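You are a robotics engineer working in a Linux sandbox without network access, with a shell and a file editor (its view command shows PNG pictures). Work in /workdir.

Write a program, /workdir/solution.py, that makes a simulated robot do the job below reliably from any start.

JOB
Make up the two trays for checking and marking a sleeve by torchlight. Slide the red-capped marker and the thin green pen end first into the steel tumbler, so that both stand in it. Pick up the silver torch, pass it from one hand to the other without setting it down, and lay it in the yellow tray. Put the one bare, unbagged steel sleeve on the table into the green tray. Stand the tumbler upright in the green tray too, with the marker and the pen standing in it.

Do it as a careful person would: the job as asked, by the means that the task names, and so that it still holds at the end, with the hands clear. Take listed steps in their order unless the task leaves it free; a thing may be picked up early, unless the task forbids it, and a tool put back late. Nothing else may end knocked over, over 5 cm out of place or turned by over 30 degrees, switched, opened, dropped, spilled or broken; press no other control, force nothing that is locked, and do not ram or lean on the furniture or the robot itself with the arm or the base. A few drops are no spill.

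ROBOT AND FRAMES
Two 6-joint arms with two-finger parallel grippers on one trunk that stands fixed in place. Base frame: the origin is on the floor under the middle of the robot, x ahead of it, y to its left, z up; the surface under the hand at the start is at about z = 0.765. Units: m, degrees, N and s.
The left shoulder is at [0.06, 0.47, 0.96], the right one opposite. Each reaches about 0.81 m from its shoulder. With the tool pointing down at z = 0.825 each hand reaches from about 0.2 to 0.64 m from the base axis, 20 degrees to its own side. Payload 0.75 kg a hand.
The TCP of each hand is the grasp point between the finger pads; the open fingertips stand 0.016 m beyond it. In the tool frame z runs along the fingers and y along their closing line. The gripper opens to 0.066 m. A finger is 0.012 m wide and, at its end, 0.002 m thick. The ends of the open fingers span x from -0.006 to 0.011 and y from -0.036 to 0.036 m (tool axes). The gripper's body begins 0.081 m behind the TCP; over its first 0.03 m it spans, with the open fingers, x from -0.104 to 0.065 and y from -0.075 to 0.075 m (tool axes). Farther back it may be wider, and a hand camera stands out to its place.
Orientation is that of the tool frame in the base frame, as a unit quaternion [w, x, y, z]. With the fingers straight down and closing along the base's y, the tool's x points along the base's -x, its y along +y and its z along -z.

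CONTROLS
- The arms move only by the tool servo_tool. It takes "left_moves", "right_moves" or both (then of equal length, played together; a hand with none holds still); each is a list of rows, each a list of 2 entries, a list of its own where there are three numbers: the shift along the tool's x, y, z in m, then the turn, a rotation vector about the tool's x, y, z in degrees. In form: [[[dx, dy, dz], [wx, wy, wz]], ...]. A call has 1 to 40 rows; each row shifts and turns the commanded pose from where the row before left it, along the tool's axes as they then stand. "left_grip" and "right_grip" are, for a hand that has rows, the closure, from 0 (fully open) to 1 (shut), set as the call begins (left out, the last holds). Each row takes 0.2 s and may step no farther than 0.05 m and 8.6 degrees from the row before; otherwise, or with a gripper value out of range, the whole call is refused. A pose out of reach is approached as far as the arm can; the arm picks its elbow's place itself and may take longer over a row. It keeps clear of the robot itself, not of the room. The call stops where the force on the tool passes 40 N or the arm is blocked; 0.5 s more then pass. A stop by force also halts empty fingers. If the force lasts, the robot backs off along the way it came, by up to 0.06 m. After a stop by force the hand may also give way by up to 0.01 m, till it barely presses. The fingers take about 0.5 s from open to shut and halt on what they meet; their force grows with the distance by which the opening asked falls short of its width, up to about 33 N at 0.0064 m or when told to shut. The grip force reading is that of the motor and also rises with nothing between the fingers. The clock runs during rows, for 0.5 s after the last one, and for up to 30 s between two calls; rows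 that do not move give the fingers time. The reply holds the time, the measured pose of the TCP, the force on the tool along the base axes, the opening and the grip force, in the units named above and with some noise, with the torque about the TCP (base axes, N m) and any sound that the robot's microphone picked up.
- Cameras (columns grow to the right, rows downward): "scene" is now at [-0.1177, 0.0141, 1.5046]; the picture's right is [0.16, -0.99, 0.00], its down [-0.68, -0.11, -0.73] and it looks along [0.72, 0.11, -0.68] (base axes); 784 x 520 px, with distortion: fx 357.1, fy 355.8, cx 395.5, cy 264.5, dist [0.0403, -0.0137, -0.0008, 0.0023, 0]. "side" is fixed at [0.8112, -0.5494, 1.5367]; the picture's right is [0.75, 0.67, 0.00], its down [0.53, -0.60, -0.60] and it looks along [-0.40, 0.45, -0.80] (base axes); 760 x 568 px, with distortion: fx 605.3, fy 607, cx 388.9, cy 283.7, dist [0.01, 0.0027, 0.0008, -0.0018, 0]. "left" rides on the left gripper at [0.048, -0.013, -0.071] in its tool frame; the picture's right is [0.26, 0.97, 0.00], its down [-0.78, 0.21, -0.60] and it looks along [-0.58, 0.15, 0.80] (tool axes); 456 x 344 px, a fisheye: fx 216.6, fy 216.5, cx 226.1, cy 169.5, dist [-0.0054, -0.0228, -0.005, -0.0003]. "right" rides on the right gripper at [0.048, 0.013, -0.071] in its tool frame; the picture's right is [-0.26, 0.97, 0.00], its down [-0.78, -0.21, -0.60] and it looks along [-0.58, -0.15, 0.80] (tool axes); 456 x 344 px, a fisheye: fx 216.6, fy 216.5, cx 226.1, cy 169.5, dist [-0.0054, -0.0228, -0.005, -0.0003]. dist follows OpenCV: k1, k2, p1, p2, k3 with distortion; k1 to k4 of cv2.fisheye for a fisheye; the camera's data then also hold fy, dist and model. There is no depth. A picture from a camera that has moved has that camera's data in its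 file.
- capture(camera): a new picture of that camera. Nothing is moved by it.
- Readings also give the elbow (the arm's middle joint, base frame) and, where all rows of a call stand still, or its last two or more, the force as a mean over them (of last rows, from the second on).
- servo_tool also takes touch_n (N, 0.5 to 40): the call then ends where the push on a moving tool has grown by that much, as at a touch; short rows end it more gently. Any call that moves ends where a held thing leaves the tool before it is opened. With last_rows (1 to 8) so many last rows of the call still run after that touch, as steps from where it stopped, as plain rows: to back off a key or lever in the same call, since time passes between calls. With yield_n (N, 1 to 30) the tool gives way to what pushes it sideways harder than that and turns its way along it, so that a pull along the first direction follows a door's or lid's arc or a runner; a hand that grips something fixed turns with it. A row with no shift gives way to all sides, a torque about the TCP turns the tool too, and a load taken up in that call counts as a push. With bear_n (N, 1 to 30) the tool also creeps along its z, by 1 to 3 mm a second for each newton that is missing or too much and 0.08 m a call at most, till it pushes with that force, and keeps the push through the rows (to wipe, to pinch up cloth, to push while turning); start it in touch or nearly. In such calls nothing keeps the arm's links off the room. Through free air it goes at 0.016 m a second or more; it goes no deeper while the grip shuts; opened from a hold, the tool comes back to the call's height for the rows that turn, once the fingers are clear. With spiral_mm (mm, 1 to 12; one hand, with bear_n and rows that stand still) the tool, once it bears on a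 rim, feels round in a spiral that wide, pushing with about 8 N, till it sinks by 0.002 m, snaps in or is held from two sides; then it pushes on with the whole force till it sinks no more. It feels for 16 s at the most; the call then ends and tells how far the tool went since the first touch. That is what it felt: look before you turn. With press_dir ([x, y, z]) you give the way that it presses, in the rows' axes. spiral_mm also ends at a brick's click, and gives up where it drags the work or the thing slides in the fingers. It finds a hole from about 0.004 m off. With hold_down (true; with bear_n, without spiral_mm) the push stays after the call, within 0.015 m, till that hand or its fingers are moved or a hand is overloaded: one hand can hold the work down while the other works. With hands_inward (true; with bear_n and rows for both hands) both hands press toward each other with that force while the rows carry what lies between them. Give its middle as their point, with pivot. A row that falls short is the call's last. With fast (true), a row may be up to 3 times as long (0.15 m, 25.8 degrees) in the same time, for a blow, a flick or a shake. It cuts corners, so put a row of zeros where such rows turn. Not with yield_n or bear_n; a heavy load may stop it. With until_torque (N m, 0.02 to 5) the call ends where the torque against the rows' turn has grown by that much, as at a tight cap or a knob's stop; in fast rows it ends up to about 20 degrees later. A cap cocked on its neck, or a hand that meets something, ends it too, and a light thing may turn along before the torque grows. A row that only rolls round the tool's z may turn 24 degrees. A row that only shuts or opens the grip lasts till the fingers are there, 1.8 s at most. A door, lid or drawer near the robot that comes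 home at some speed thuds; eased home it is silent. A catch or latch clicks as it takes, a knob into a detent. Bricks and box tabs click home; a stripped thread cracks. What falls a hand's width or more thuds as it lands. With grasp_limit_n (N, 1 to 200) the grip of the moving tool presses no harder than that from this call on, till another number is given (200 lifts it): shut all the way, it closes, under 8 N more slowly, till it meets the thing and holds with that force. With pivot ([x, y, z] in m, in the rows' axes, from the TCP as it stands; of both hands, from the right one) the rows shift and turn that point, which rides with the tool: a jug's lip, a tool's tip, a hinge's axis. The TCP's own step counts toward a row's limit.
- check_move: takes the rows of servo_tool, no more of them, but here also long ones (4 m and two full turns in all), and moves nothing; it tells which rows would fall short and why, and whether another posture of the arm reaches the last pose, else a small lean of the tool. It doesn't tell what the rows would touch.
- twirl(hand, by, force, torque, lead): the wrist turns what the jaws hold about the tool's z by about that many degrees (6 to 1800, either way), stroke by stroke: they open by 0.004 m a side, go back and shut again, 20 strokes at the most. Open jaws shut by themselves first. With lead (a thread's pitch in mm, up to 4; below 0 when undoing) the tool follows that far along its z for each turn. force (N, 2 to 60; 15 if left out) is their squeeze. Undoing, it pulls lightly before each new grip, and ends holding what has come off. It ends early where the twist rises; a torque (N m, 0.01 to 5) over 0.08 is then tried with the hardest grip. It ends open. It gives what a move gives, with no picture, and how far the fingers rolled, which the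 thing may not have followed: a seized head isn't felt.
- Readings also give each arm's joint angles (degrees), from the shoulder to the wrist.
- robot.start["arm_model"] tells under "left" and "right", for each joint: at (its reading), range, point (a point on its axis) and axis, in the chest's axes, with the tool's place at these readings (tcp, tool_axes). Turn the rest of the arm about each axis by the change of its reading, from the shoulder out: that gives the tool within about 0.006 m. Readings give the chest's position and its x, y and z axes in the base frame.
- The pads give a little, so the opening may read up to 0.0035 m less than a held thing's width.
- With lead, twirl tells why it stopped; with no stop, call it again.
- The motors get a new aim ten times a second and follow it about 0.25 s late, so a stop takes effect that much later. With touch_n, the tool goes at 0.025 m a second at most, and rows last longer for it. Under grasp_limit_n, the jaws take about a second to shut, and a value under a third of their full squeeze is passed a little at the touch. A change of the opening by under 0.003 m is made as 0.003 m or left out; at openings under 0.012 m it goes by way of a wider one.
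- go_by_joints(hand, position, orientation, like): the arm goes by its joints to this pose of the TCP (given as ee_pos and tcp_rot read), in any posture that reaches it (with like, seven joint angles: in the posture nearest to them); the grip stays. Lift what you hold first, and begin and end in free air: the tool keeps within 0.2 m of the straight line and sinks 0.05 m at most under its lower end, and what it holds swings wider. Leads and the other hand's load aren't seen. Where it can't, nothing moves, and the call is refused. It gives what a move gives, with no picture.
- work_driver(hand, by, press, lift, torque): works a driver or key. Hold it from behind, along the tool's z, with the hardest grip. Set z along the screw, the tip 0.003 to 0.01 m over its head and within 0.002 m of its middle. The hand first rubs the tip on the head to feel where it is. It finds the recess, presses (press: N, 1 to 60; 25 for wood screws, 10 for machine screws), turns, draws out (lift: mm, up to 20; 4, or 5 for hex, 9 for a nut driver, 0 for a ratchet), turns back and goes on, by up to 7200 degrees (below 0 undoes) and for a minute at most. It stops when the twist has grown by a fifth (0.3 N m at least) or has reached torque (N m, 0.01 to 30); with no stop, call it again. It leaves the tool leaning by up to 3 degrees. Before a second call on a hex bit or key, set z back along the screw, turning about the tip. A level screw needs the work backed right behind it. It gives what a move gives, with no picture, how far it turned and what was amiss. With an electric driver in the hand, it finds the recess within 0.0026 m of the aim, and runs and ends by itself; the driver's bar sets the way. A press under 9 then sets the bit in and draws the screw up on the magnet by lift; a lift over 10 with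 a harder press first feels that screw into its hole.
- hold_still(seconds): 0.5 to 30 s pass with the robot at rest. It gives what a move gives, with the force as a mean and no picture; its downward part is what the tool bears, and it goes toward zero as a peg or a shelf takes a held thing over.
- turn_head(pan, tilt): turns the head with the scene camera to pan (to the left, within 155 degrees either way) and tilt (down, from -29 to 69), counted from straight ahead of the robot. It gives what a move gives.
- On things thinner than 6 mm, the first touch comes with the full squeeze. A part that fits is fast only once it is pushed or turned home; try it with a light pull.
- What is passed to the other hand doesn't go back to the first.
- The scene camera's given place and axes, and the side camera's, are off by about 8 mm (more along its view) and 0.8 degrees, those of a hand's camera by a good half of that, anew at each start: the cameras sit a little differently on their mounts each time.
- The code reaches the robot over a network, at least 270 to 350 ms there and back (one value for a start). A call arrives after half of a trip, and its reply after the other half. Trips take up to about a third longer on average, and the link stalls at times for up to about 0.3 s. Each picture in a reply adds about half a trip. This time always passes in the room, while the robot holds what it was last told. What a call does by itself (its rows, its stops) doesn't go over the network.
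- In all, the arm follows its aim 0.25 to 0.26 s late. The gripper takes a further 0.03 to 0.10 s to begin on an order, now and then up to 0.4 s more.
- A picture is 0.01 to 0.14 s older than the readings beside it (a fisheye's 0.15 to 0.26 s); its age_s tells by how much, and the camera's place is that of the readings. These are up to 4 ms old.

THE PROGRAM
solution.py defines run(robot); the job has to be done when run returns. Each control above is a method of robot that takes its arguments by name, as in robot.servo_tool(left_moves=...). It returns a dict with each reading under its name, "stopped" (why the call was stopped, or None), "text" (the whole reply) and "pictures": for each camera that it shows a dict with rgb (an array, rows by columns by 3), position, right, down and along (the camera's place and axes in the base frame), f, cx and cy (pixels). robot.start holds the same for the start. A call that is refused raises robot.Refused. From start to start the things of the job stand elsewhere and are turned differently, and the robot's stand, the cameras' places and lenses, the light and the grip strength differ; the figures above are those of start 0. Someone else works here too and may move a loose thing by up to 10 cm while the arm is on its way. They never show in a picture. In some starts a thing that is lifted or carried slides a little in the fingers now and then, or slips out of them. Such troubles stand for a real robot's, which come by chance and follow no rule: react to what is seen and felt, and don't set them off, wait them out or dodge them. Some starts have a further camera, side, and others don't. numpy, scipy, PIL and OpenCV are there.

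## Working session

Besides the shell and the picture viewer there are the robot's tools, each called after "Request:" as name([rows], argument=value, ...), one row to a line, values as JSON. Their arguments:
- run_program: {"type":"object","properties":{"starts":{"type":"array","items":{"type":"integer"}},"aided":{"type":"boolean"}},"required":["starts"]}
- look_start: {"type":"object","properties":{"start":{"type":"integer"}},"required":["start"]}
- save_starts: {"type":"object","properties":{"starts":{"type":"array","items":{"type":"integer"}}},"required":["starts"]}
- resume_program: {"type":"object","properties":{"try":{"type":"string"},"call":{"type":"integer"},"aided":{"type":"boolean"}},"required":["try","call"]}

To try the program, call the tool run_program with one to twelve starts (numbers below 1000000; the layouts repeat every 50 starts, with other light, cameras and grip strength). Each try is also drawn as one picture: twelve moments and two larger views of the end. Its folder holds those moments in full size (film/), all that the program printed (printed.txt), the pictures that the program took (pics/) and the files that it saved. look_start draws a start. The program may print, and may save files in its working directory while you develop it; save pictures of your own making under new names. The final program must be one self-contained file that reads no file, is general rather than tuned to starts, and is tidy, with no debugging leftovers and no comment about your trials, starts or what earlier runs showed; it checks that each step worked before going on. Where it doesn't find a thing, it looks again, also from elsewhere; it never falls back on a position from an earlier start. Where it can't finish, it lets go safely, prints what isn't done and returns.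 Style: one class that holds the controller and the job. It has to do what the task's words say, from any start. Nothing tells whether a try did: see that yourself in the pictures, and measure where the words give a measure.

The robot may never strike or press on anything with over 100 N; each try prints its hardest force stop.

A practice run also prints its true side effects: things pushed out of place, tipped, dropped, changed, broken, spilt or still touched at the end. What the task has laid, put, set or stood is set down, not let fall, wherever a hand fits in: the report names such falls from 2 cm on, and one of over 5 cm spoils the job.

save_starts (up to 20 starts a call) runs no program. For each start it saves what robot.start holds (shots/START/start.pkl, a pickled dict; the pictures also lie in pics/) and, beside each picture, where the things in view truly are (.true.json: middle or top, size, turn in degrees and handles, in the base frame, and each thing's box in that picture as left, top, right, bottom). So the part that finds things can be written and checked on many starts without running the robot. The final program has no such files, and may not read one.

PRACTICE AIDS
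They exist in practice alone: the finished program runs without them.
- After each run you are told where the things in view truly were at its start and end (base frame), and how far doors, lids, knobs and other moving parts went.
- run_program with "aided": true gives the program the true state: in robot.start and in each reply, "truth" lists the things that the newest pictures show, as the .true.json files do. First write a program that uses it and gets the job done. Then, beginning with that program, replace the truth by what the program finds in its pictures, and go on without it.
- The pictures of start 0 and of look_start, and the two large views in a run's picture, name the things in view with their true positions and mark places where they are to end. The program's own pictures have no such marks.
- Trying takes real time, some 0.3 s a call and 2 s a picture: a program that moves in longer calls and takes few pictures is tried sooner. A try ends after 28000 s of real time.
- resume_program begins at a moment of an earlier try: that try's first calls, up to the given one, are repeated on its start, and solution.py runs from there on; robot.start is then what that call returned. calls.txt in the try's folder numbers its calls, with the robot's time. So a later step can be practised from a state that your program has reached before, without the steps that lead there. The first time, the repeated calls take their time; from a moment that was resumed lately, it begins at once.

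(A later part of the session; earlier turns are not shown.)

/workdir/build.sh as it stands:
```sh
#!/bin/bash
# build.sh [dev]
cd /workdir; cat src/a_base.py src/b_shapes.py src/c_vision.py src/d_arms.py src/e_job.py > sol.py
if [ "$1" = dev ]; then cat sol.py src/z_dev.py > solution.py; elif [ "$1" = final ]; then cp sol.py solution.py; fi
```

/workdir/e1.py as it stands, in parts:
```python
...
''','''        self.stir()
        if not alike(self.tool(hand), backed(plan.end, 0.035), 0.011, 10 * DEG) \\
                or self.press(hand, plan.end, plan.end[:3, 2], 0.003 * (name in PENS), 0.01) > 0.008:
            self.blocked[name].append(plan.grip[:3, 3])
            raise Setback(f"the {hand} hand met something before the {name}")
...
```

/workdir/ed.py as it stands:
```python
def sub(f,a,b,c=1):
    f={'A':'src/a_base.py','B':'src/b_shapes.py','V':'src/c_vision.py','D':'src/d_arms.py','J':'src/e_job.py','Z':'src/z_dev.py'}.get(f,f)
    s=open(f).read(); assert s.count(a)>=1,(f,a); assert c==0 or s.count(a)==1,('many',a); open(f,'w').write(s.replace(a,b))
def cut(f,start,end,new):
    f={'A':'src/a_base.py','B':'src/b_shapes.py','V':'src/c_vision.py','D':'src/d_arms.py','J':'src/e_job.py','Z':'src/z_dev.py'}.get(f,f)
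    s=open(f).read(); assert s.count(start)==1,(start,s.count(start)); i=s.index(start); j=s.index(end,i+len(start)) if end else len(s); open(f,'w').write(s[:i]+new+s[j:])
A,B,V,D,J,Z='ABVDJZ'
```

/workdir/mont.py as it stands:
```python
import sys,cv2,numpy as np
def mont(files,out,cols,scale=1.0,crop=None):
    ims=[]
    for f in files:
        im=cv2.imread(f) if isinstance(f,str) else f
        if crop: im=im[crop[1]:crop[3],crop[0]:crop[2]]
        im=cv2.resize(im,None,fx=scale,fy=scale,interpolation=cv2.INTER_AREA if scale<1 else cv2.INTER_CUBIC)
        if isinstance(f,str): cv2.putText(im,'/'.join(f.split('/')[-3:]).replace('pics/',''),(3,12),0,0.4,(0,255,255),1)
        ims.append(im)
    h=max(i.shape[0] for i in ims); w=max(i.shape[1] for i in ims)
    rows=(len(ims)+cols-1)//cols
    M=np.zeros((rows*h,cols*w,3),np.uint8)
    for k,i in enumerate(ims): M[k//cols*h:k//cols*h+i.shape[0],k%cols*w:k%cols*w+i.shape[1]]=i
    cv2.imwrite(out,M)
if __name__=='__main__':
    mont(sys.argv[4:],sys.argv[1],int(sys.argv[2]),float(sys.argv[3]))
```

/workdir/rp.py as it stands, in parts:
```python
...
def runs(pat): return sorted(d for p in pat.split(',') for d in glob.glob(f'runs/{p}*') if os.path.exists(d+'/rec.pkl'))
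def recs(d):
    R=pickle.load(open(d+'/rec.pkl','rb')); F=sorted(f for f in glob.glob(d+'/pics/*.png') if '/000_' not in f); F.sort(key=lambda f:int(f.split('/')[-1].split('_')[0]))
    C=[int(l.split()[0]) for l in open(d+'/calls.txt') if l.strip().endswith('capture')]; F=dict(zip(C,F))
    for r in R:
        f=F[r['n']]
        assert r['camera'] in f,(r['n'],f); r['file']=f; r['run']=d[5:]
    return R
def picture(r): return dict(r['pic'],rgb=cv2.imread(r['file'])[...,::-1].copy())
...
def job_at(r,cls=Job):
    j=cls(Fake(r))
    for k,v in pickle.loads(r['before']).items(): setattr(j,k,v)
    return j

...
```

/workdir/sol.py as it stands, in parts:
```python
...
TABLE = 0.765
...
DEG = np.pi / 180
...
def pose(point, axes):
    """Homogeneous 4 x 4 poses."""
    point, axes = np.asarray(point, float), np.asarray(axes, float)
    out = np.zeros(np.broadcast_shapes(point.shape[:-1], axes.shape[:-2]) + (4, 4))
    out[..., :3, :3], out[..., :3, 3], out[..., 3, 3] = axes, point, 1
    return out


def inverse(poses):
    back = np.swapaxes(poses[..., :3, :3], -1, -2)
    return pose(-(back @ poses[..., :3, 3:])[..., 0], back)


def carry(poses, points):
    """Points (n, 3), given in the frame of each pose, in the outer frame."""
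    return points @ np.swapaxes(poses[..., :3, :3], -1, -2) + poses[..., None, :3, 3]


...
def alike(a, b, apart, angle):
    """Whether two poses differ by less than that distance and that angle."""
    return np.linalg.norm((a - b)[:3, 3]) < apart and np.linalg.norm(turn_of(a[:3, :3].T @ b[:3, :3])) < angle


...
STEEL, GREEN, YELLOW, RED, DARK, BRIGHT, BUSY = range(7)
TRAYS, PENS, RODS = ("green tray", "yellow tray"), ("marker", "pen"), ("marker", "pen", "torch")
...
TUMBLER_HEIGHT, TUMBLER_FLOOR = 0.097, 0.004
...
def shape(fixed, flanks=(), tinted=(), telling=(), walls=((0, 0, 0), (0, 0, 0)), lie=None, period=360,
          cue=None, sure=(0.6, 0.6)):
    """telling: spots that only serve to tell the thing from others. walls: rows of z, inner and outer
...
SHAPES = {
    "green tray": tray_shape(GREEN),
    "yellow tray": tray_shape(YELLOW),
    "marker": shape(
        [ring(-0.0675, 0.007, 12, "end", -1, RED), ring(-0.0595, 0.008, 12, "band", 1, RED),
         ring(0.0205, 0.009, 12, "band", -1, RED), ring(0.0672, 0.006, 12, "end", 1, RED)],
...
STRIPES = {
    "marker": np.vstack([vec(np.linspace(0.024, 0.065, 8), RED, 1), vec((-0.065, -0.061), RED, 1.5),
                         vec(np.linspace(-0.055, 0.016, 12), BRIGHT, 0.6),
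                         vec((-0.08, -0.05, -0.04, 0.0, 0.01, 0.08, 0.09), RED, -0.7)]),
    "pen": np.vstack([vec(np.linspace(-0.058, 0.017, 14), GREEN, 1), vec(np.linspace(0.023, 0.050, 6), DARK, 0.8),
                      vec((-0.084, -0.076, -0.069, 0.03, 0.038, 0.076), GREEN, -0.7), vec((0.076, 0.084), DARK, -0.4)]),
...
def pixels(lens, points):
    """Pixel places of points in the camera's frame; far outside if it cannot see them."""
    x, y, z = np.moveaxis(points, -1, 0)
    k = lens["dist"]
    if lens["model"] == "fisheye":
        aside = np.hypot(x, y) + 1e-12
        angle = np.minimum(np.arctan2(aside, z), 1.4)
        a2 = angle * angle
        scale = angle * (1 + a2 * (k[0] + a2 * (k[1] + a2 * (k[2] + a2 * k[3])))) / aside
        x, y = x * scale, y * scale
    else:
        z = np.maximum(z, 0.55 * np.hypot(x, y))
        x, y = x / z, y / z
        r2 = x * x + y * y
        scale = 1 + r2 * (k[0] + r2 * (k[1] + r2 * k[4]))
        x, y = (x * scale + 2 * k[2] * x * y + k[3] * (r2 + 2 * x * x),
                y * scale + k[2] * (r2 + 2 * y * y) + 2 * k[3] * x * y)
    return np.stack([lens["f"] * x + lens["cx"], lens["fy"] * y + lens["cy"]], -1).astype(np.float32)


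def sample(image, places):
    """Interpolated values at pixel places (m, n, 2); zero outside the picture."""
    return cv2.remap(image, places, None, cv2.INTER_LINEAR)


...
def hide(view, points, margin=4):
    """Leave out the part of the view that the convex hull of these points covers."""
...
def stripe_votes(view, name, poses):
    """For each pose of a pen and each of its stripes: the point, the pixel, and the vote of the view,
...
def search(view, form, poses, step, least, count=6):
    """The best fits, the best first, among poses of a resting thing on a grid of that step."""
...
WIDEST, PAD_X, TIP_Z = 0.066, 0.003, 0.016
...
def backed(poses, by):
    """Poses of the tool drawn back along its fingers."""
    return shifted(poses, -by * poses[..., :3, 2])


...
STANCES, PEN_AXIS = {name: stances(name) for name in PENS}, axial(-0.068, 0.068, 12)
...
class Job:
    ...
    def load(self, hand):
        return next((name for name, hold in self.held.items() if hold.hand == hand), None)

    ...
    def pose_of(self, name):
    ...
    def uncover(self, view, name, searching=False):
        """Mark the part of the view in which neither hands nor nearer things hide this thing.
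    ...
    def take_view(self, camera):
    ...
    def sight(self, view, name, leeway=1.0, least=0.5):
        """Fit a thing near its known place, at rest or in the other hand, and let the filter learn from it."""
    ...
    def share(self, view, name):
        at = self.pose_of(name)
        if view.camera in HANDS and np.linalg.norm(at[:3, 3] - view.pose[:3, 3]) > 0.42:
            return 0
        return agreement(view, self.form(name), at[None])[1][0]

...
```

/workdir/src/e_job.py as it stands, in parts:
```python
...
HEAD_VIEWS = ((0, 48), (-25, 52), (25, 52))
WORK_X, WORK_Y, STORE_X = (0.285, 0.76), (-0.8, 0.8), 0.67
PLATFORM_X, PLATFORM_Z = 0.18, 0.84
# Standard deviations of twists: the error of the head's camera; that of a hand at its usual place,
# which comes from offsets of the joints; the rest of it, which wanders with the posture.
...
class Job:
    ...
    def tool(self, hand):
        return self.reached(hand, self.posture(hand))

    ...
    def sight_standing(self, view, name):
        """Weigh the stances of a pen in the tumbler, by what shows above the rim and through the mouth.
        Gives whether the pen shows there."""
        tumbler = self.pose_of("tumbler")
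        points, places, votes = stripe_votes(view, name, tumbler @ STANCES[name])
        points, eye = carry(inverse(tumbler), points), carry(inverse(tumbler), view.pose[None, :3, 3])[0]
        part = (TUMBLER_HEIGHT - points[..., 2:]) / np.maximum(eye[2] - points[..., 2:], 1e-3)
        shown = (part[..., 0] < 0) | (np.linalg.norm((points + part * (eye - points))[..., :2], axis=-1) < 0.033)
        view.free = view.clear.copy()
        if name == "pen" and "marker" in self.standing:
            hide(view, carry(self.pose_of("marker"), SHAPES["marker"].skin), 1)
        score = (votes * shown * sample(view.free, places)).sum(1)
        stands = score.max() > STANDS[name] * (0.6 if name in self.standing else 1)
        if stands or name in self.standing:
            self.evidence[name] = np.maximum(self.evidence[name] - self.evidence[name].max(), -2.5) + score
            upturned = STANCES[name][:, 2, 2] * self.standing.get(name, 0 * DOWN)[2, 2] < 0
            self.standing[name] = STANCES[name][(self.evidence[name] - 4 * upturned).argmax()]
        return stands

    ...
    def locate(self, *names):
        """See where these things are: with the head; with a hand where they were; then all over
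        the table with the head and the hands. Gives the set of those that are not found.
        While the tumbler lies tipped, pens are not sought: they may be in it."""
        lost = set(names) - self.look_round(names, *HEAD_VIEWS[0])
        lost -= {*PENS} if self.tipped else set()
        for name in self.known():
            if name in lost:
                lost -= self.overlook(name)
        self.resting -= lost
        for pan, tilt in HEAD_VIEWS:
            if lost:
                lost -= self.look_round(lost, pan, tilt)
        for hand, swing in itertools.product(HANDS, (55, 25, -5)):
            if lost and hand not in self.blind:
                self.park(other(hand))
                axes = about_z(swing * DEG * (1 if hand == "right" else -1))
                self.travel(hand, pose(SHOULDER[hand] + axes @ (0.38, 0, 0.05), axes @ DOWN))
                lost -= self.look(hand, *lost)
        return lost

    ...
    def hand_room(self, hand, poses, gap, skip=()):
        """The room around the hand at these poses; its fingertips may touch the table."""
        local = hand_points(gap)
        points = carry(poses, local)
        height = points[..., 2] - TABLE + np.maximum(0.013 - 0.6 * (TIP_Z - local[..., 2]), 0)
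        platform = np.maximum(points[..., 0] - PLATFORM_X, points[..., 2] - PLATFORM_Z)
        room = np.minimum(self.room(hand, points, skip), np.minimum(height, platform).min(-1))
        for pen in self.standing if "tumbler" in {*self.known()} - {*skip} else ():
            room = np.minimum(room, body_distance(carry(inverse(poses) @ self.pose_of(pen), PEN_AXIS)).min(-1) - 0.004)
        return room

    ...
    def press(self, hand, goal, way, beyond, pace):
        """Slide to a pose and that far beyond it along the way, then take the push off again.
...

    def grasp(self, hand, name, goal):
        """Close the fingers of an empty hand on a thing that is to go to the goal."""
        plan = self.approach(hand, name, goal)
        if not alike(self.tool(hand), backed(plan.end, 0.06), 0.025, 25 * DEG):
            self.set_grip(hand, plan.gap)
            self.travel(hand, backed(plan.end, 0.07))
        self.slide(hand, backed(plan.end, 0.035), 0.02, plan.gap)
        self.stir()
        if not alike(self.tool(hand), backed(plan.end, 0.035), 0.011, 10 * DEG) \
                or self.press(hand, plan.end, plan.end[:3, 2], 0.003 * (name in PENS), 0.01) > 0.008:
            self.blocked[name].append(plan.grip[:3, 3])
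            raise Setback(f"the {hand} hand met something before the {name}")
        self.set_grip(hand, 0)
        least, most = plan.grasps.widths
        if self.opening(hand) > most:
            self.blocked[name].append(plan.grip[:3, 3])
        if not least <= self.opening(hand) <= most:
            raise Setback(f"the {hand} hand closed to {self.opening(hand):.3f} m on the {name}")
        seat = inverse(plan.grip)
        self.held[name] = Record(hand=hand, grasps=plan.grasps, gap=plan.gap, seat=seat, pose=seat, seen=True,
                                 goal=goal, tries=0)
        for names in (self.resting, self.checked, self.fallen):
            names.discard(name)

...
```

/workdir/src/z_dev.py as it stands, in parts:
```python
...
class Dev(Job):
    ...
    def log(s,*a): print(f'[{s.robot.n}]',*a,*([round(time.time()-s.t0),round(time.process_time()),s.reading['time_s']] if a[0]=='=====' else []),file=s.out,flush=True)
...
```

View /workdir/v/a.png

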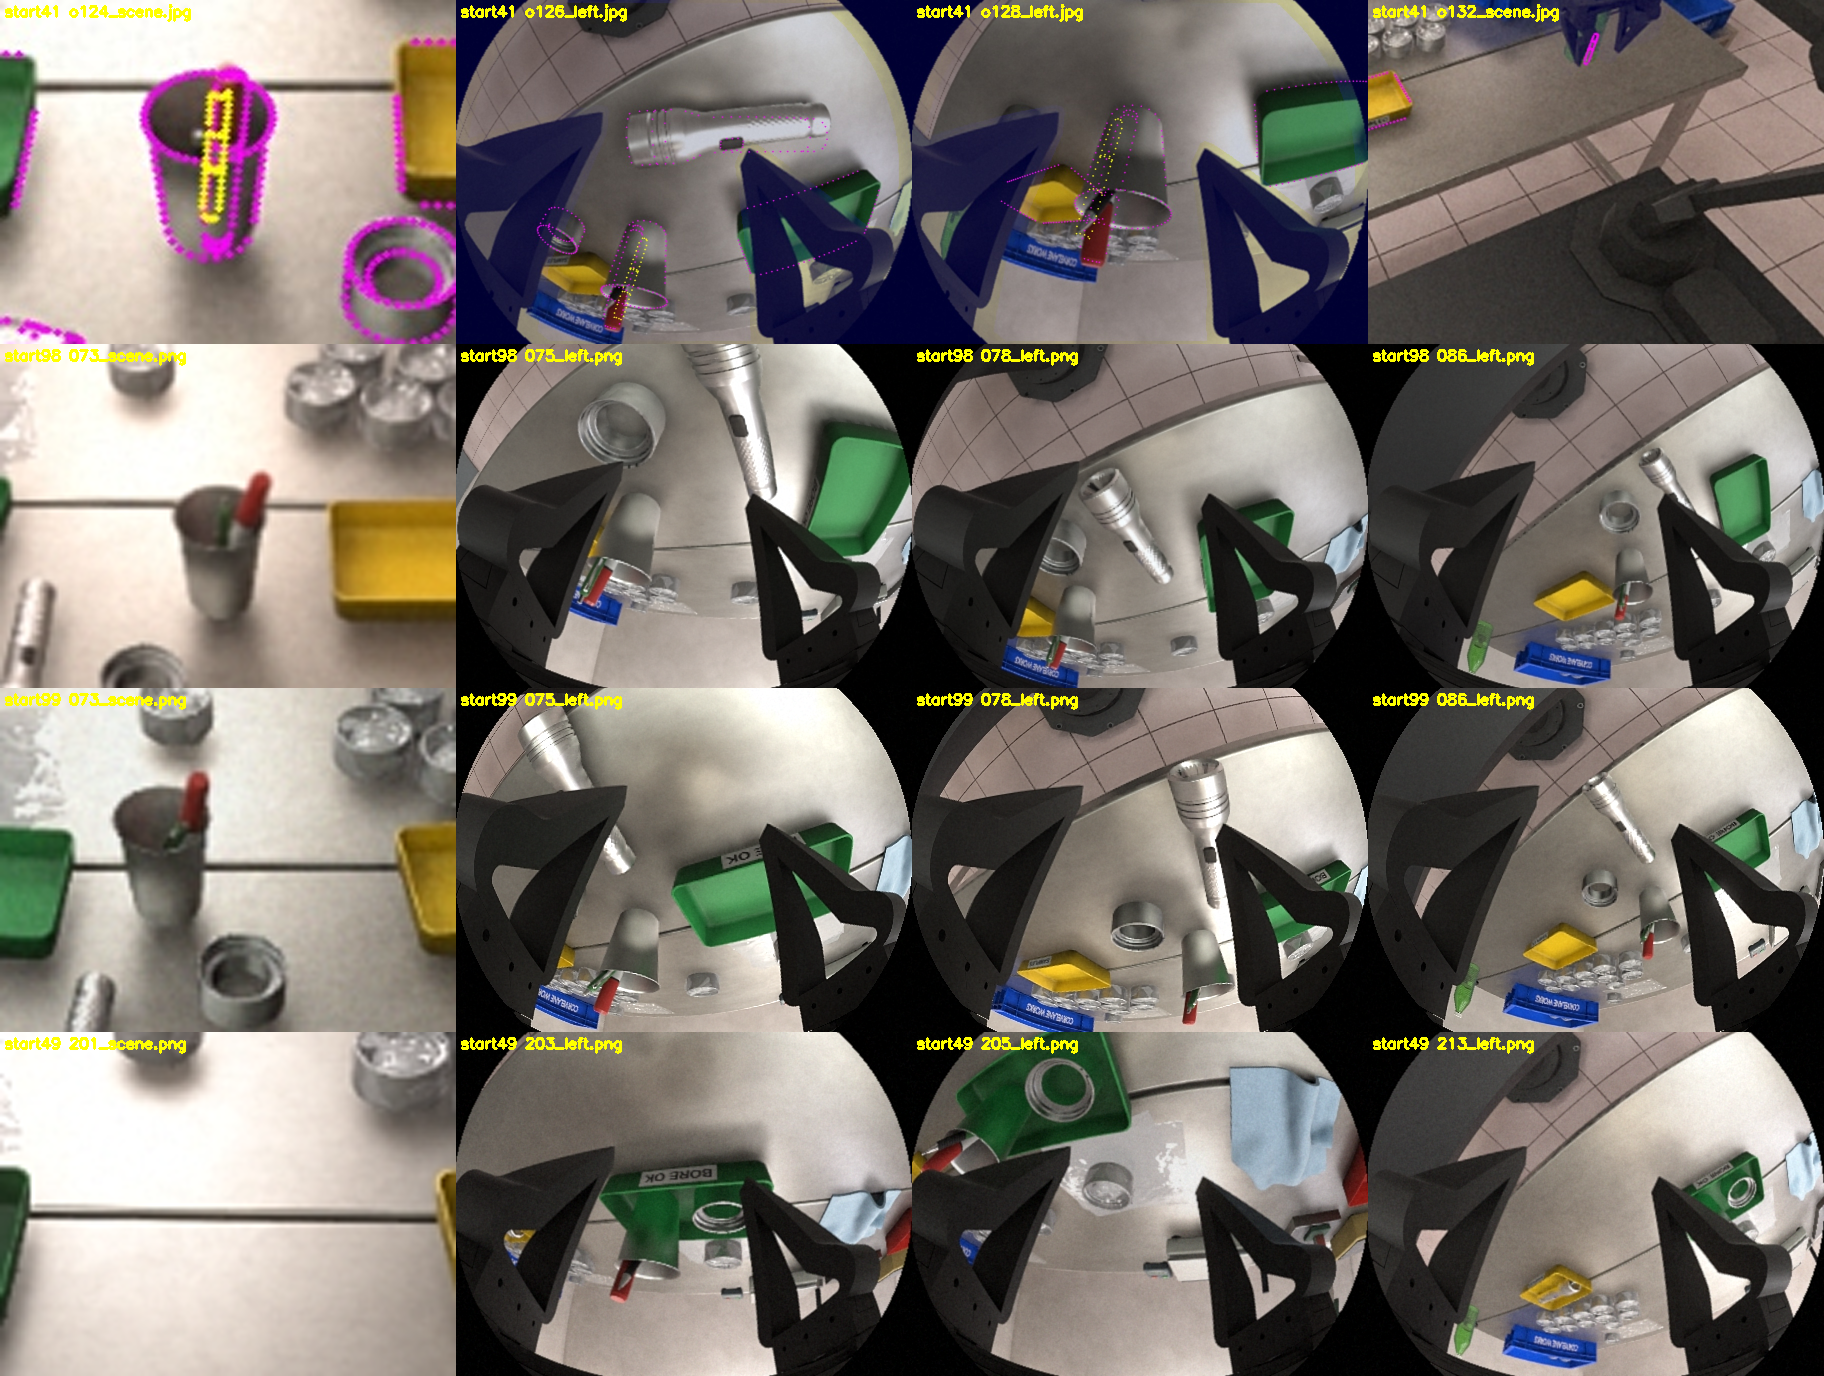

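```bash
cd /workdir && cat > pz2.py <<'E'
import glob,re,numpy as np,collections
R=[]
for d in sorted(glob.glob('runs/03[1346]_*')+glob.glob('runs/04[03]_*')):
    try: L=[l.replace('np.float64','') for l in open(d+'/log.txt') if re.search(r'\] (slide|pressed|grip|RECOVER)',l)]
    except: continue
    for i,l in enumerate(L[:-1]):
        m=re.match(r'\[(\d+)\] pressed (\w+) \[(.*?)\] err \[(.*?)\].* F \[(.*?)\] w ([\d.]+) ([\d.]+)',l)
        if not m or eval(m[3])[2]>0.786 or float(m[7])>8: continue
        g=re.match(r'\[\d+\] grip \w+ 0 -> ([\d.]+) ([\d.]+) F \[(.*?)\]',L[i+1])
        F=np.array(eval(m[5]))
        if g: R.append((F[2],eval(m[4])[2],float(g[1]),np.linalg.norm(np.array(eval(g[3]))-F),eval(g[3])[2]-F[2],float(m[7])))
        else: print(d,m[1],F,m[7],L[i+1][:50].strip())
R=np.array(R); print(len(R))
for lo,hi in ((-9,3),(3,5),(5,7),(7,9),(9,11),(11,30)):
    k=(R[:,0]>=lo)&(R[:,0]<hi)
    if k.any(): print('Fz',lo,hi,k.sum(),'change',np.percentile(R[k,3],[50,90,100]).round(1),'dFz',np.percentile(R[k,4],[10,50,90]).round(1),'missed',(R[k,2]<0.002).sum())
for lo,hi in ((-9,0),(0,1),(1,2),(2,3),(3,4),(4,9)):
    k=(R[:,1]>=lo)&(R[:,1]<hi)
    if k.any(): print('errz',lo,hi,k.sum(),'Fz',np.percentile(R[k,0],[10,50,90]).round(1),'missed',(R[k,2]<0.002).sum())
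E
python3 pz2.py; cat rp.py; echo ----; cat st3.py; sed -n 1,93p src/z_dev.py | grep -n "rec\|pickle" 
```

```text
runs/034_start186 56 [-4.3 -4.4 14.6] 1.7 [57] RECOVER the right hand was stopped in row 1 (
runs/040_start230 41 [-7.8 -7.4  8.8] 1.2 [42] RECOVER the right hand was stopped in row 1 (
runs/040_start236 38 [-3.5 -4.  10.5] 0.7 [39] RECOVER the right hand was stopped in row 1 (
216
Fz -9 3 10 change [ 6.9 15.2 16.3] dFz [0.3 1.2 3.6] missed 1
Fz 3 5 54 change [ 5.2 14.  27.9] dFz [-0.7  0.5  2.7] missed 0
Fz 5 7 71 change [ 5.2 10.2 19.6] dFz [-2.2  0.4  2.8] missed 5
Fz 7 9 44 change [ 5.4 13.9 21.1] dFz [-3.1 -1.5  1.9] missed 1
Fz 9 11 26 change [ 4.9  9.3 19.9] dFz [-5.1 -2.1  0.7] missed 1
Fz 11 30 11 change [ 9.1 15.8 20.3] dFz [-5.9 -5.2 -1.1] missed 0
errz -9 0 102 Fz [3.8 5.6 9. ] missed 0
errz 0 1 29 Fz [ 3.5  7.2 10. ] missed 1
errz 1 2 38 Fz [ 3.9  7.4 10.5] missed 3
errz 2 3 27 Fz [4.3 7.1 9.9] missed 3
errz 3 4 11 Fz [4.2 6.7 8.5] missed 1
errz 4 9 9 Fz [2.6 4.7 9.3] missed 0
"""replay helpers"""
from ev0 import *
import sol,os,types
class Unp(pickle.Unpickler): pass
def runs(pat): return sorted(d for p in pat.split(',') for d in glob.glob(f'runs/{p}*') if os.path.exists(d+'/rec.pkl'))
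def recs(d):
    R=pickle.load(open(d+'/rec.pkl','rb')); F=sorted(f for f in glob.glob(d+'/pics/*.png') if '/000_' not in f); F.sort(key=lambda f:int(f.split('/')[-1].split('_')[0]))
    C=[int(l.split()[0]) for l in open(d+'/calls.txt') if l.strip().endswith('capture')]; F=dict(zip(C,F))
    for r in R:
        f=F[r['n']]
        assert r['camera'] in f,(r['n'],f); r['file']=f; r['run']=d[5:]
    return R
def picture(r): return dict(r['pic'],rgb=cv2.imread(r['file'])[...,::-1].copy())
def true_pose(n,t,like=None):
    c=np.array(t['centre'])
    if n in PENS:
        if c[2]<0.78: return resting(SHAPES[n],*c[:2],t['yaw']*DEG)
        return None
    if n=='torch': return resting(SHAPES[n],*c[:2],t['yaw']*DEG,TABLE+.002*(c[2]>9)) if c[2]<.79 else None
    h=SHAPES[n].walls[-1,0]/2
    return resting(SHAPES[n],*c[:2],t['yaw']*DEG,TABLE if c[2]-h<.7665 else c[2]-h) if c[2]-h<.772 and t['tilt']<5 else None
class Fake:
    Refused=Exception
    def __init__(s,r): s.r=r; s.start=pickle.loads(r['before']).get('reading') or pickle.load(open('shots/0/start.pkl','rb'))
    def capture(s,camera): return {'pictures':{camera:picture(s.r)}}
def job_at(r,cls=Job):
    j=cls(Fake(r))
    for k,v in pickle.loads(r['before']).items(): setattr(j,k,v)
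    return j

def pic_of(d,n):
    F=sorted(f for f in glob.glob(d+'/pics/*.png') if '/000_' not in f); F.sort(key=lambda f:int(f.split('/')[-1].split('_')[0]))
    C=[int(l.split()[0]) for l in open(d+'/calls.txt') if l.strip().endswith('capture')]
    return dict(zip(C,F))[n]
----
from st2 import *
crops=[]; big=[]; last=None; E=[]
for r in S:
    v=view_of(r)
    if r['run']!=last: J=job_of(r); last=r['run']; prev={}
    j=job_of(r); j.standing=J.standing; j.evidence=J.evidence; line=''
    for n in PENS:
        if n in r['held']: continue
        if n in r['inside']:
            T=true_stance(r,n); c=np.subtract(r['truth'][n]['centre'],r['truth']['tumbler']['centre'])
            if n not in j.standing: j.standing[n]=T; j.evidence[n]*=0
            if n in prev and np.linalg.norm(c-prev[n])>.003: j.stir(); J.evidence=j.evidence
            prev[n]=c; ok=j.sight_standing(v,n); e=np.linalg.norm(rim(j.standing[n])-rim(T))*1000
            if e>15 and r['camera']!='scene' and 'tumbler' in str(r['wanted']) and 'tumbler' not in r['held']:
                im=cv2.resize(v.lens['rgb'][...,::-1],None,fx=2,fy=2,interpolation=cv2.INTER_CUBIC); U=r['at']['tumbler']
                for P,col in((T,(0,255,0)),(j.standing[n],(255,0,255))):
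                    for u in pixels(v.lens,carry(inverse(v.pose)@U@P,axial(-.069,.069,8))): cv2.circle(im,tuple((u*2+.5).astype(int).tolist()),2,col,-1)
                c=crop(v,im,shifted(U,.09*UP),2,(300,300)); cv2.putText(c,f"{r['run'][:3]}/{r['run'][9:]}:{r['n']} {n} {e:.0f} c{np.linalg.norm((T-j.standing[n])[:3,3])*1000:.0f}",(2,12),0,.45,(0,255,255)); big.append(c)
            line+=f' {n[0]}{"+" if ok else "-"}{e:.0f}'
        else:
            j.standing.pop(n,None)
            if j.sight_standing(v,n):
                im=cv2.resize(v.lens['rgb'][...,::-1],None,fx=3,fy=3,interpolation=cv2.INTER_CUBIC); U=r['at']['tumbler']
                for u in pixels(v.lens,carry(inverse(v.pose)@U@j.standing.pop(n),axial(-.071,.071,8))): cv2.circle(im,tuple((u*3+1).astype(int).tolist()),2,(255,0,255),-1)
                c=crop(v,im,shifted(U,.09*UP),3,(300,300)); cv2.putText(c,f"{r['run'][:3]}/{r['run'][9:]}:{r['n']} {j.last.max():.2f}",(2,12),0,.45,(0,255,255)); crops.append(c)
    if line and r['camera']!='scene' and 'tumbler' in str(r['wanted']) and 'tumbler' not in r['held']: E.append(f"{r['run'][9:]}:{r['n']}{line}")

print(' | '.join(E),len(crops)); crops=(crops[:5]+big[::max(1,len(big)//15)])[:20]; crops+=[crops[0]*0]*(-len(crops)%5)
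cv2.imwrite('v/a.png',np.vstack([np.hstack(crops[i:i+5]) for i in range(0,len(crops),5)]))
4:import pickle, time, traceback
22:        s.out=open('log.txt','w'); s.rec=[]; s.t0=time.time(); super().__init__(Spy(robot))
67:        before=pickle.dumps({k:getattr(s,k) for k in('reading','state','cov','resting','held','standing','mount','last_posture','torch_taker','evidence','blocked','missed','tipped','checked','relayed','regrasped','fallen') if k!='reading' or 'pictures' not in s.reading or not s.reading['pictures']})
69:        s.rec.append(dict(n=s.robot.n,camera=camera,wanted=wanted,before=before,pic={k:x for k,x in v.lens.items() if k!='rgb'},truth=T,seen=seen,tool={h:s.tool(h) for h in HANDS},at={n:s.pose_of(n) for n in s.known()},pose=v.pose))
93:    pickle.dump(j.rec,open('rec.pkl','wb')); j.log('time',j.reading['time_s'],time.time()-j.t0)
```

```bash
cd /workdir && cat > st5.py <<'E'
from rp import *
import sys
out=[]
def scores(j,view):
    name='pen'; tumbler=j.pose_of('tumbler')
    points,places,votes=stripe_votes(view,name,tumbler@STANCES[name])
    points,eye=carry(inverse(tumbler),points),carry(inverse(tumbler),view.pose[None,:3,3])[0]
    part=(TUMBLER_HEIGHT-points[...,2:])/np.maximum(eye[2]-points[...,2:],1e-3)
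    shown=(part[...,0]<0)|(np.linalg.norm((points+part*(eye-points))[...,:2],axis=-1)<0.033)
    view.free=view.clear.copy(); hide(view,carry(j.pose_of('marker'),SHAPES['marker'].skin),1)
    free=sample(view.free,places); clear=sample(view.clear,places); v=votes*shown
    green=(STRIPES[name][:,1]==GREEN)
    S=[v*free, v*free+np.maximum(v,0)*(clear-free), v*free+np.maximum(v,0)*(clear-free)*green, v*clear, np.maximum((v*free).sum(1),(v*clear).sum(1))[:,None],
       v*free+(np.maximum(v,0)*green+v*~green)*(clear-free)]
    return [float(s.sum(1).max()) for s in S]
class J(Job):
    def sight_standing(s,view,name):
        if name=='pen' and 'marker' in s.standing: s.got=scores(s,view)
        return super().sight_standing(view,name)
for d in runs(sys.argv[1]):
    for r in recs(d):
        b=pickle.loads(r['before']); T=r['truth']
        if 'marker' not in b['standing'] or 'tumbler' not in b['resting'] or 'pen' in b['held'] or not r['wanted'] or not {'pen','marker','tumbler'}&set(r['wanted']): continue
        try: j=job_at(r,J)
        except Exception as e: continue
        inside='pen' in b['standing']
        if inside and 'pen' not in r['wanted']: continue
        if not inside and 'pen' in T and T['pen']['centre'][2]>0.8: continue
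        j.got=None
        v=j.take_view(r['camera']); j.uncover(v,'tumbler')
        if j.share(v,'tumbler')<0.35 or not j.sight(v,'tumbler'): continue
        j.sight_standing(v,'marker'); j.sight_standing(v,'pen')
        out.append((r['run'],r['n'],r['camera'],inside,j.got))
pickle.dump(out,open(sys.argv[2],'wb'))
E
./build.sh; (OMP_NUM_THREADS=1 timeout 560 python3 st5.py 031,033,043 s5a.pkl & OMP_NUM_THREADS=1 timeout 560 python3 st5.py 034,036,040 s5b.pkl; wait) 2>&1 | tail -5
cat > st6.py <<'E'
import pickle,numpy as np
O=pickle.load(open('s5a.pkl','rb'))+pickle.load(open('s5b.pkl','rb'))
for cam in ('scene','hand'):
    P=np.array([o[4] for o in O if o[3] and (o[2]=='scene')==(cam=='scene')]); N=np.array([o[4] for o in O if not o[3] and (o[2]=='scene')==(cam=='scene')])
    print(cam,len(P),len(N))
    for k in range(P.shape[1]): print(' V',k,'pos>1.98',(P[:,k]>1.98).mean().round(2),'neg>1.98',(N[:,k]>1.98).mean().round(2),'neg>3.3',(N[:,k]>3.3).sum(),'neg max',np.sort(N[:,k])[-3:].round(1))
E
python3 st6.py
```

```text
scene 141 159
 V 0 pos>1.98 0.39 neg>1.98 0.09 neg>3.3 0 neg max [3.1 3.2 3.2]
 V 1 pos>1.98 0.47 neg>1.98 0.11 neg>3.3 1 neg max [3.3 3.3 3.5]
 V 2 pos>1.98 0.45 neg>1.98 0.09 neg>3.3 0 neg max [3.1 3.2 3.2]
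 V 3 pos>1.98 0.46 neg>1.98 0.11 neg>3.3 1 neg max [3.3 3.3 3.5]
 V 4 pos>1.98 0.46 neg>1.98 0.11 neg>3.3 1 neg max [3.3 3.3 3.5]
 V 5 pos>1.98 0.47 neg>1.98 0.11 neg>3.3 1 neg max [3.3 3.3 3.5]
hand 85 24
 V 0 pos>1.98 0.75 neg>1.98 0.04 neg>3.3 0 neg max [0.8 1.1 2. ]
 V 1 pos>1.98 0.8 neg>1.98 0.04 neg>3.3 0 neg max [1.1 1.1 2. ]
 V 2 pos>1.98 0.78 neg>1.98 0.04 neg>3.3 0 neg max [0.8 1.1 2. ]
 V 3 pos>1.98 0.78 neg>1.98 0.04 neg>3.3 0 neg max [0.8 1.  2. ]
 V 4 pos>1.98 0.79 neg>1.98 0.04 neg>3.3 0 neg max [1.  1.1 2. ]
 V 5 pos>1.98 0.8 neg>1.98 0.04 neg>3.3 0 neg max [1.  1.1 2. ]
```

```bash
cd /workdir && cat > st7.py <<'E'
from rp import *
from mont import mont
O=pickle.load(open('s5a.pkl','rb'))+pickle.load(open('s5b.pkl','rb'))
bad=[o for o in O if o[3] and o[2]!='scene' and o[4][0]<1.98]
ims=[]
for run,n,cam,_,sc in bad:
    r=[r for r in recs('runs/'+run) if r['n']==n][0]
    im=cv2.imread(r['file']); p=carry(inverse(r['pose'])@r['at']['tumbler'],np.array([[0,0,.1]]))
    u=pixels(picture(r),p)[0].astype(int); im=cv2.copyMakeBorder(im,80,80,80,80,0)
    u=np.clip(u,0,[455,343]); c=cv2.resize(im[u[1]+30:u[1]+130,u[0]+30:u[0]+130],None,fx=2.2,fy=2.2,interpolation=cv2.INTER_CUBIC)
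    cv2.putText(c,f'{run[9:]}:{n} {sc[0]:.1f} {sc[1]:.1f} d{np.linalg.norm(p):.2f}',(2,14),0,.48,(0,255,255),1); ims.append(c)
mont(ims,'v/a.png',7)
E
python3 st7.py
```

```text
(no output)
```

View /workdir/v/a.png

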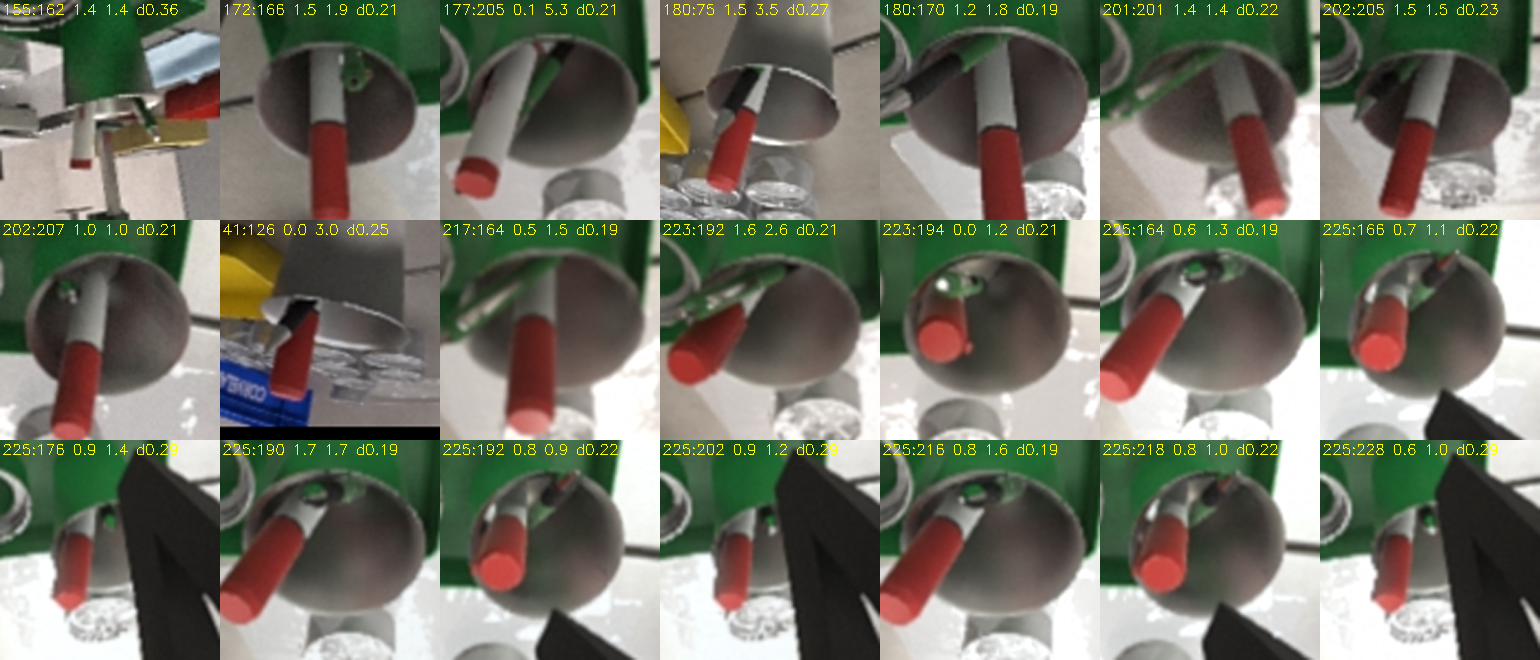

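```bash
cd /workdir && rm -rf src_old9 && cp -r src src_old9 && python3 - <<'E'
import glob,json,collections
c=collections.Counter()
for f in glob.glob('shots/*/pics/*.true.json'):
    T=json.load(open(f)); T=T if isinstance(T,list) else T.get('things',T)
    for t in (T if isinstance(T,list) else T.values()):
        s=json.dumps(t)
        if 'bottle' in s or 'crate' in s or 'bin' in s or 'red' in s.split('"name"')[-1][:30]:
            c[(t.get('name'),tuple(round(v,2) for v in (t.get('middle') or t.get('centre') or t.get('top') or [0])),tuple(t.get('size',[])))]+=1
for k,v in sorted(c.items())[:40]: print(k,v)
E
python3 - <<'E'
from ed import *
sub(J,'''WORK_X, WORK_Y, STORE_X = (0.285, 0.76), (-0.8, 0.8), 0.67
PLATFORM_X, PLATFORM_Z = 0.18, 0.84
''','''# The part of the table that is searched; the robot's platform; the table's right end, where tall things stand.
WORK_X, WORK_Y, STORE_X = (0.285, 0.76), (-0.5, 0.55), 0.67
PLATFORM_X, PLATFORM_Z = 0.18, 0.84
CLUTTER_X, CLUTTER_Y, CLUTTER_Z = 0.44, -0.57, 1.04
''')
sub(J,'''        height = points[..., 2] - TABLE + np.maximum(0.013 - 0.6 * (TIP_Z - local[..., 2]), 0)
        platform = np.maximum(points[..., 0] - PLATFORM_X, points[..., 2] - PLATFORM_Z)
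        room = np.minimum(self.room(hand, points, skip), np.minimum(height, platform).min(-1))
''','''        x, y, z = np.moveaxis(points, -1, 0)
        height = z - TABLE + np.maximum(0.013 - 0.6 * (TIP_Z - local[..., 2]), 0)
        platform = np.maximum(x - PLATFORM_X, z - PLATFORM_Z)
        clutter = np.max([CLUTTER_X - x, y - CLUTTER_Y, z - CLUTTER_Z], 0)
        room = np.minimum(self.room(hand, points, skip), np.min([height, platform, clutter], (0, -1)))
''')
sub(J,'(55, 25, -5)','(55, 30, 5)')
sub(J,'''        Gives whether the pen shows there."""''','''        Where the marker may hide a pen that was put in, only what speaks for it counts. Gives whether it shows."""''')
sub(J,'''        score = (votes * shown * sample(view.free, places)).sum(1)
''','''        counts = np.where((votes > 0) & (name in self.standing), sample(view.clear, places), sample(view.free, places))
        score = (votes * shown * counts).sum(1)
''')
sub(J,'''    def grasp(self, hand, name, goal):''','''    def close_in(self, plan):
        """Slide the open fingers round a thing; at a pen, a little deeper unless they have met the table.
        Gives how far short they have stayed."""
        short = self.press(plan.hand, plan.end, plan.end[:3, 2], 0, 0.01)
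        if plan.name in PENS and short < 0.004:
            short = self.press(plan.hand, plan.end, plan.end[:3, 2], 0.003, 0.01)
        return short

    def grasp(self, hand, name, goal):''')
sub(J,'''        if not alike(self.tool(hand), backed(plan.end, 0.035), 0.011, 10 * DEG) \\
                or self.press(hand, plan.end, plan.end[:3, 2], 0.003 * (name in PENS), 0.01) > 0.008:
''','''        if not alike(self.tool(hand), backed(plan.end, 0.035), 0.011, 10 * DEG) or self.close_in(plan) > 0.008:
''')
E
diff src_old9/e_job.py src/e_job.py | grep -c '^[<>]'; awk 'length>120' src/[a-e]*.py; ./build.sh; timeout 400 python3 mock.py "range(0,4)" 2>&1 | tail -8 | cut -c1-220; grep -n "def press" -A6 src/z_dev.py
```

```text
('green water bottle', (0.5, -0.52, 0.89), (0.074, 0.074, 0.253)) 4
30
0 Rmar 3 | Rpen 4 | Ltor 0 | Rtor 4 h19 | Lsle 4 h59 | Rtum>M 9 | Ltum 0 h56 |  q 6 1 pen
1 Rmar 7 | Rpen 3 | Ltor 0 | Rtor 4 h43 | Lsle 1 h99 | Ltum 2 h59 |  q 9 1 pen
2 Rmar>M 5 | Lmar 2 | Lpen 3 | Ltor 0 | Rtor 5 h140 | Lsle 2 h99 | Ltum 6 h56 |  q 10 1 marker
3 Rmar 2 | Rpen 3 | Ltor 0 | Rtor 3 h19 | Lsle 4 h59 | Rtum>M 8 | Ltum 1 h56 |  q 7 2 tumbler
32:    def press(s,hand,goal,*a):
33-        r=super().press(hand,goal,*a); s.rep('pressed',hand,goal); return r
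34-    def set_grip(s,hand,gap):
35-        super().set_grip(hand,gap); s.log('grip',hand,round(gap,3),'->',s.opening(hand),s.reading[hand+'_grasp_force'],'F',s.reading[hand+'_contact_force'])
36-    def plan_pick(s,hand,name,goal):
37-        p=super().plan_pick(hand,name,goal); s.log('plan_pick',hand,name,goal,p and (round(float(p.cost),2),'gap',float(p.gap),'z',r1(p.end[:3,2],2),'x',r1(p.end[:3,0],2))); return p
38-    def attempt(s,step,*a):
```

```bash
cd /workdir && python3 - <<'E'
import glob,json,collections
off=collections.defaultdict(set); names=collections.Counter()
for f in glob.glob('shots/*/pics/*.true.json'):
    s=int(f.split('/')[1])
    T=json.load(open(f)); T=T if isinstance(T,list) else T.get('things',T)
    for t in (T if isinstance(T,list) else T.values()):
        p=t.get('middle') or t.get('centre') or t.get('top'); names[t['name']]+=1
        if 'bottle' in t['name']: off[s%50].add(('bottle',round(p[0],2),round(p[1],2)))
        if t['name']=='yellow sample tray': off[s%50].add(('yellow',round(p[0],2),round(p[1],2)))
        if t['name']=='bagged steel sleeve' and abs(t.get('yaw',t.get('turn',0))+172)<1.5: off[s%50].add(('bottle*',round(p[0]-.213,2),round(p[1]-.531,2)))
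print(names)
for k in sorted(off): print(k,sorted(off[k]),end='; ' if k%2==0 else '\n')
E
```

```text
Counter({'green bore-ok tray': 316, 'yellow sample tray': 312, 'bagged steel sleeve': 232, 'marker pen': 160, 'tumbler': 160, 'pen': 160, 'torch': 160, 'bare steel sleeve': 160, 'steel tumbler': 160, 'milky bag': 76, 'light blue rag': 12, 'lid': 4, 'green water bottle': 4, 'black bore gauge peg': 4})
0 [('yellow', 0.56, -0.32)]; 1 [('yellow', 0.51, -0.17)]
2 [('yellow', 0.62, -0.15)]; 3 [('yellow', 0.53, -0.28)]
4 [('yellow', 0.57, -0.2)]; 5 [('bottle*', 0.5, -0.72), ('yellow', 0.52, -0.22)]
6 [('bottle*', 0.5, -0.72), ('yellow', 0.55, -0.17)]; 7 [('bottle*', 0.5, -0.72), ('yellow', 0.58, -0.21)]
8 [('bottle*', 0.5, -0.77), ('yellow', 0.52, -0.28)]; 9 [('yellow', 0.6, -0.13)]
10 [('yellow', 0.57, -0.2)]; 11 [('bottle*', 0.5, -0.72), ('yellow', 0.55, -0.17)]
12 [('bottle*', 0.5, -0.72), ('yellow', 0.57, -0.2)]; 13 [('bottle*', 0.5, -0.67), ('yellow', 0.54, -0.13)]
14 [('yellow', 0.57, -0.2)]; 15 [('yellow', 0.57, -0.15)]
16 [('yellow', 0.56, -0.23)]; 17 [('yellow', 0.54, -0.18)]
18 [('bottle*', 0.5, -0.72), ('yellow', 0.57, -0.2)]; 19 [('bottle*', 0.55, -0.72), ('yellow', 0.62, -0.2)]
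20 [('bottle*', 0.5, -0.72), ('yellow', 0.57, -0.2)]; 21 [('yellow', 0.62, -0.25)]
22 [('yellow', 0.57, -0.22)]; 23 [('yellow', 0.57, -0.2)]
24 [('yellow', 0.62, -0.2)]; 25 [('bottle*', 0.5, -0.62), ('yellow', 0.53, -0.12)]
26 [('yellow', 0.57, -0.2)]; 27 [('yellow', 0.57, -0.2)]
28 [('yellow', 0.61, -0.26)]; 29 [('yellow', 0.56, -0.26)]
30 [('yellow', 0.55, -0.22)]; 31 [('yellow', 0.57, -0.5)]
32 [('bottle*', 0.5, -0.82), ('yellow', 0.54, -0.28)]; 33 [('bottle*', 0.5, -0.52), ('yellow', 0.57, 0.0)]
34 [('yellow', 0.57, -0.2)]; 35 [('bottle*', 0.5, -0.77), ('yellow', 0.52, -0.27)]
36 [('yellow', 0.51, -0.22)]; 37 [('bottle*', 0.5, -0.72), ('yellow', 0.53, -0.18)]
38 [('bottle*', 0.5, -0.62), ('yellow', 0.56, -0.11)]; 39 [('bottle', 0.5, -0.52), ('yellow', 0.57, 0.0)]
```

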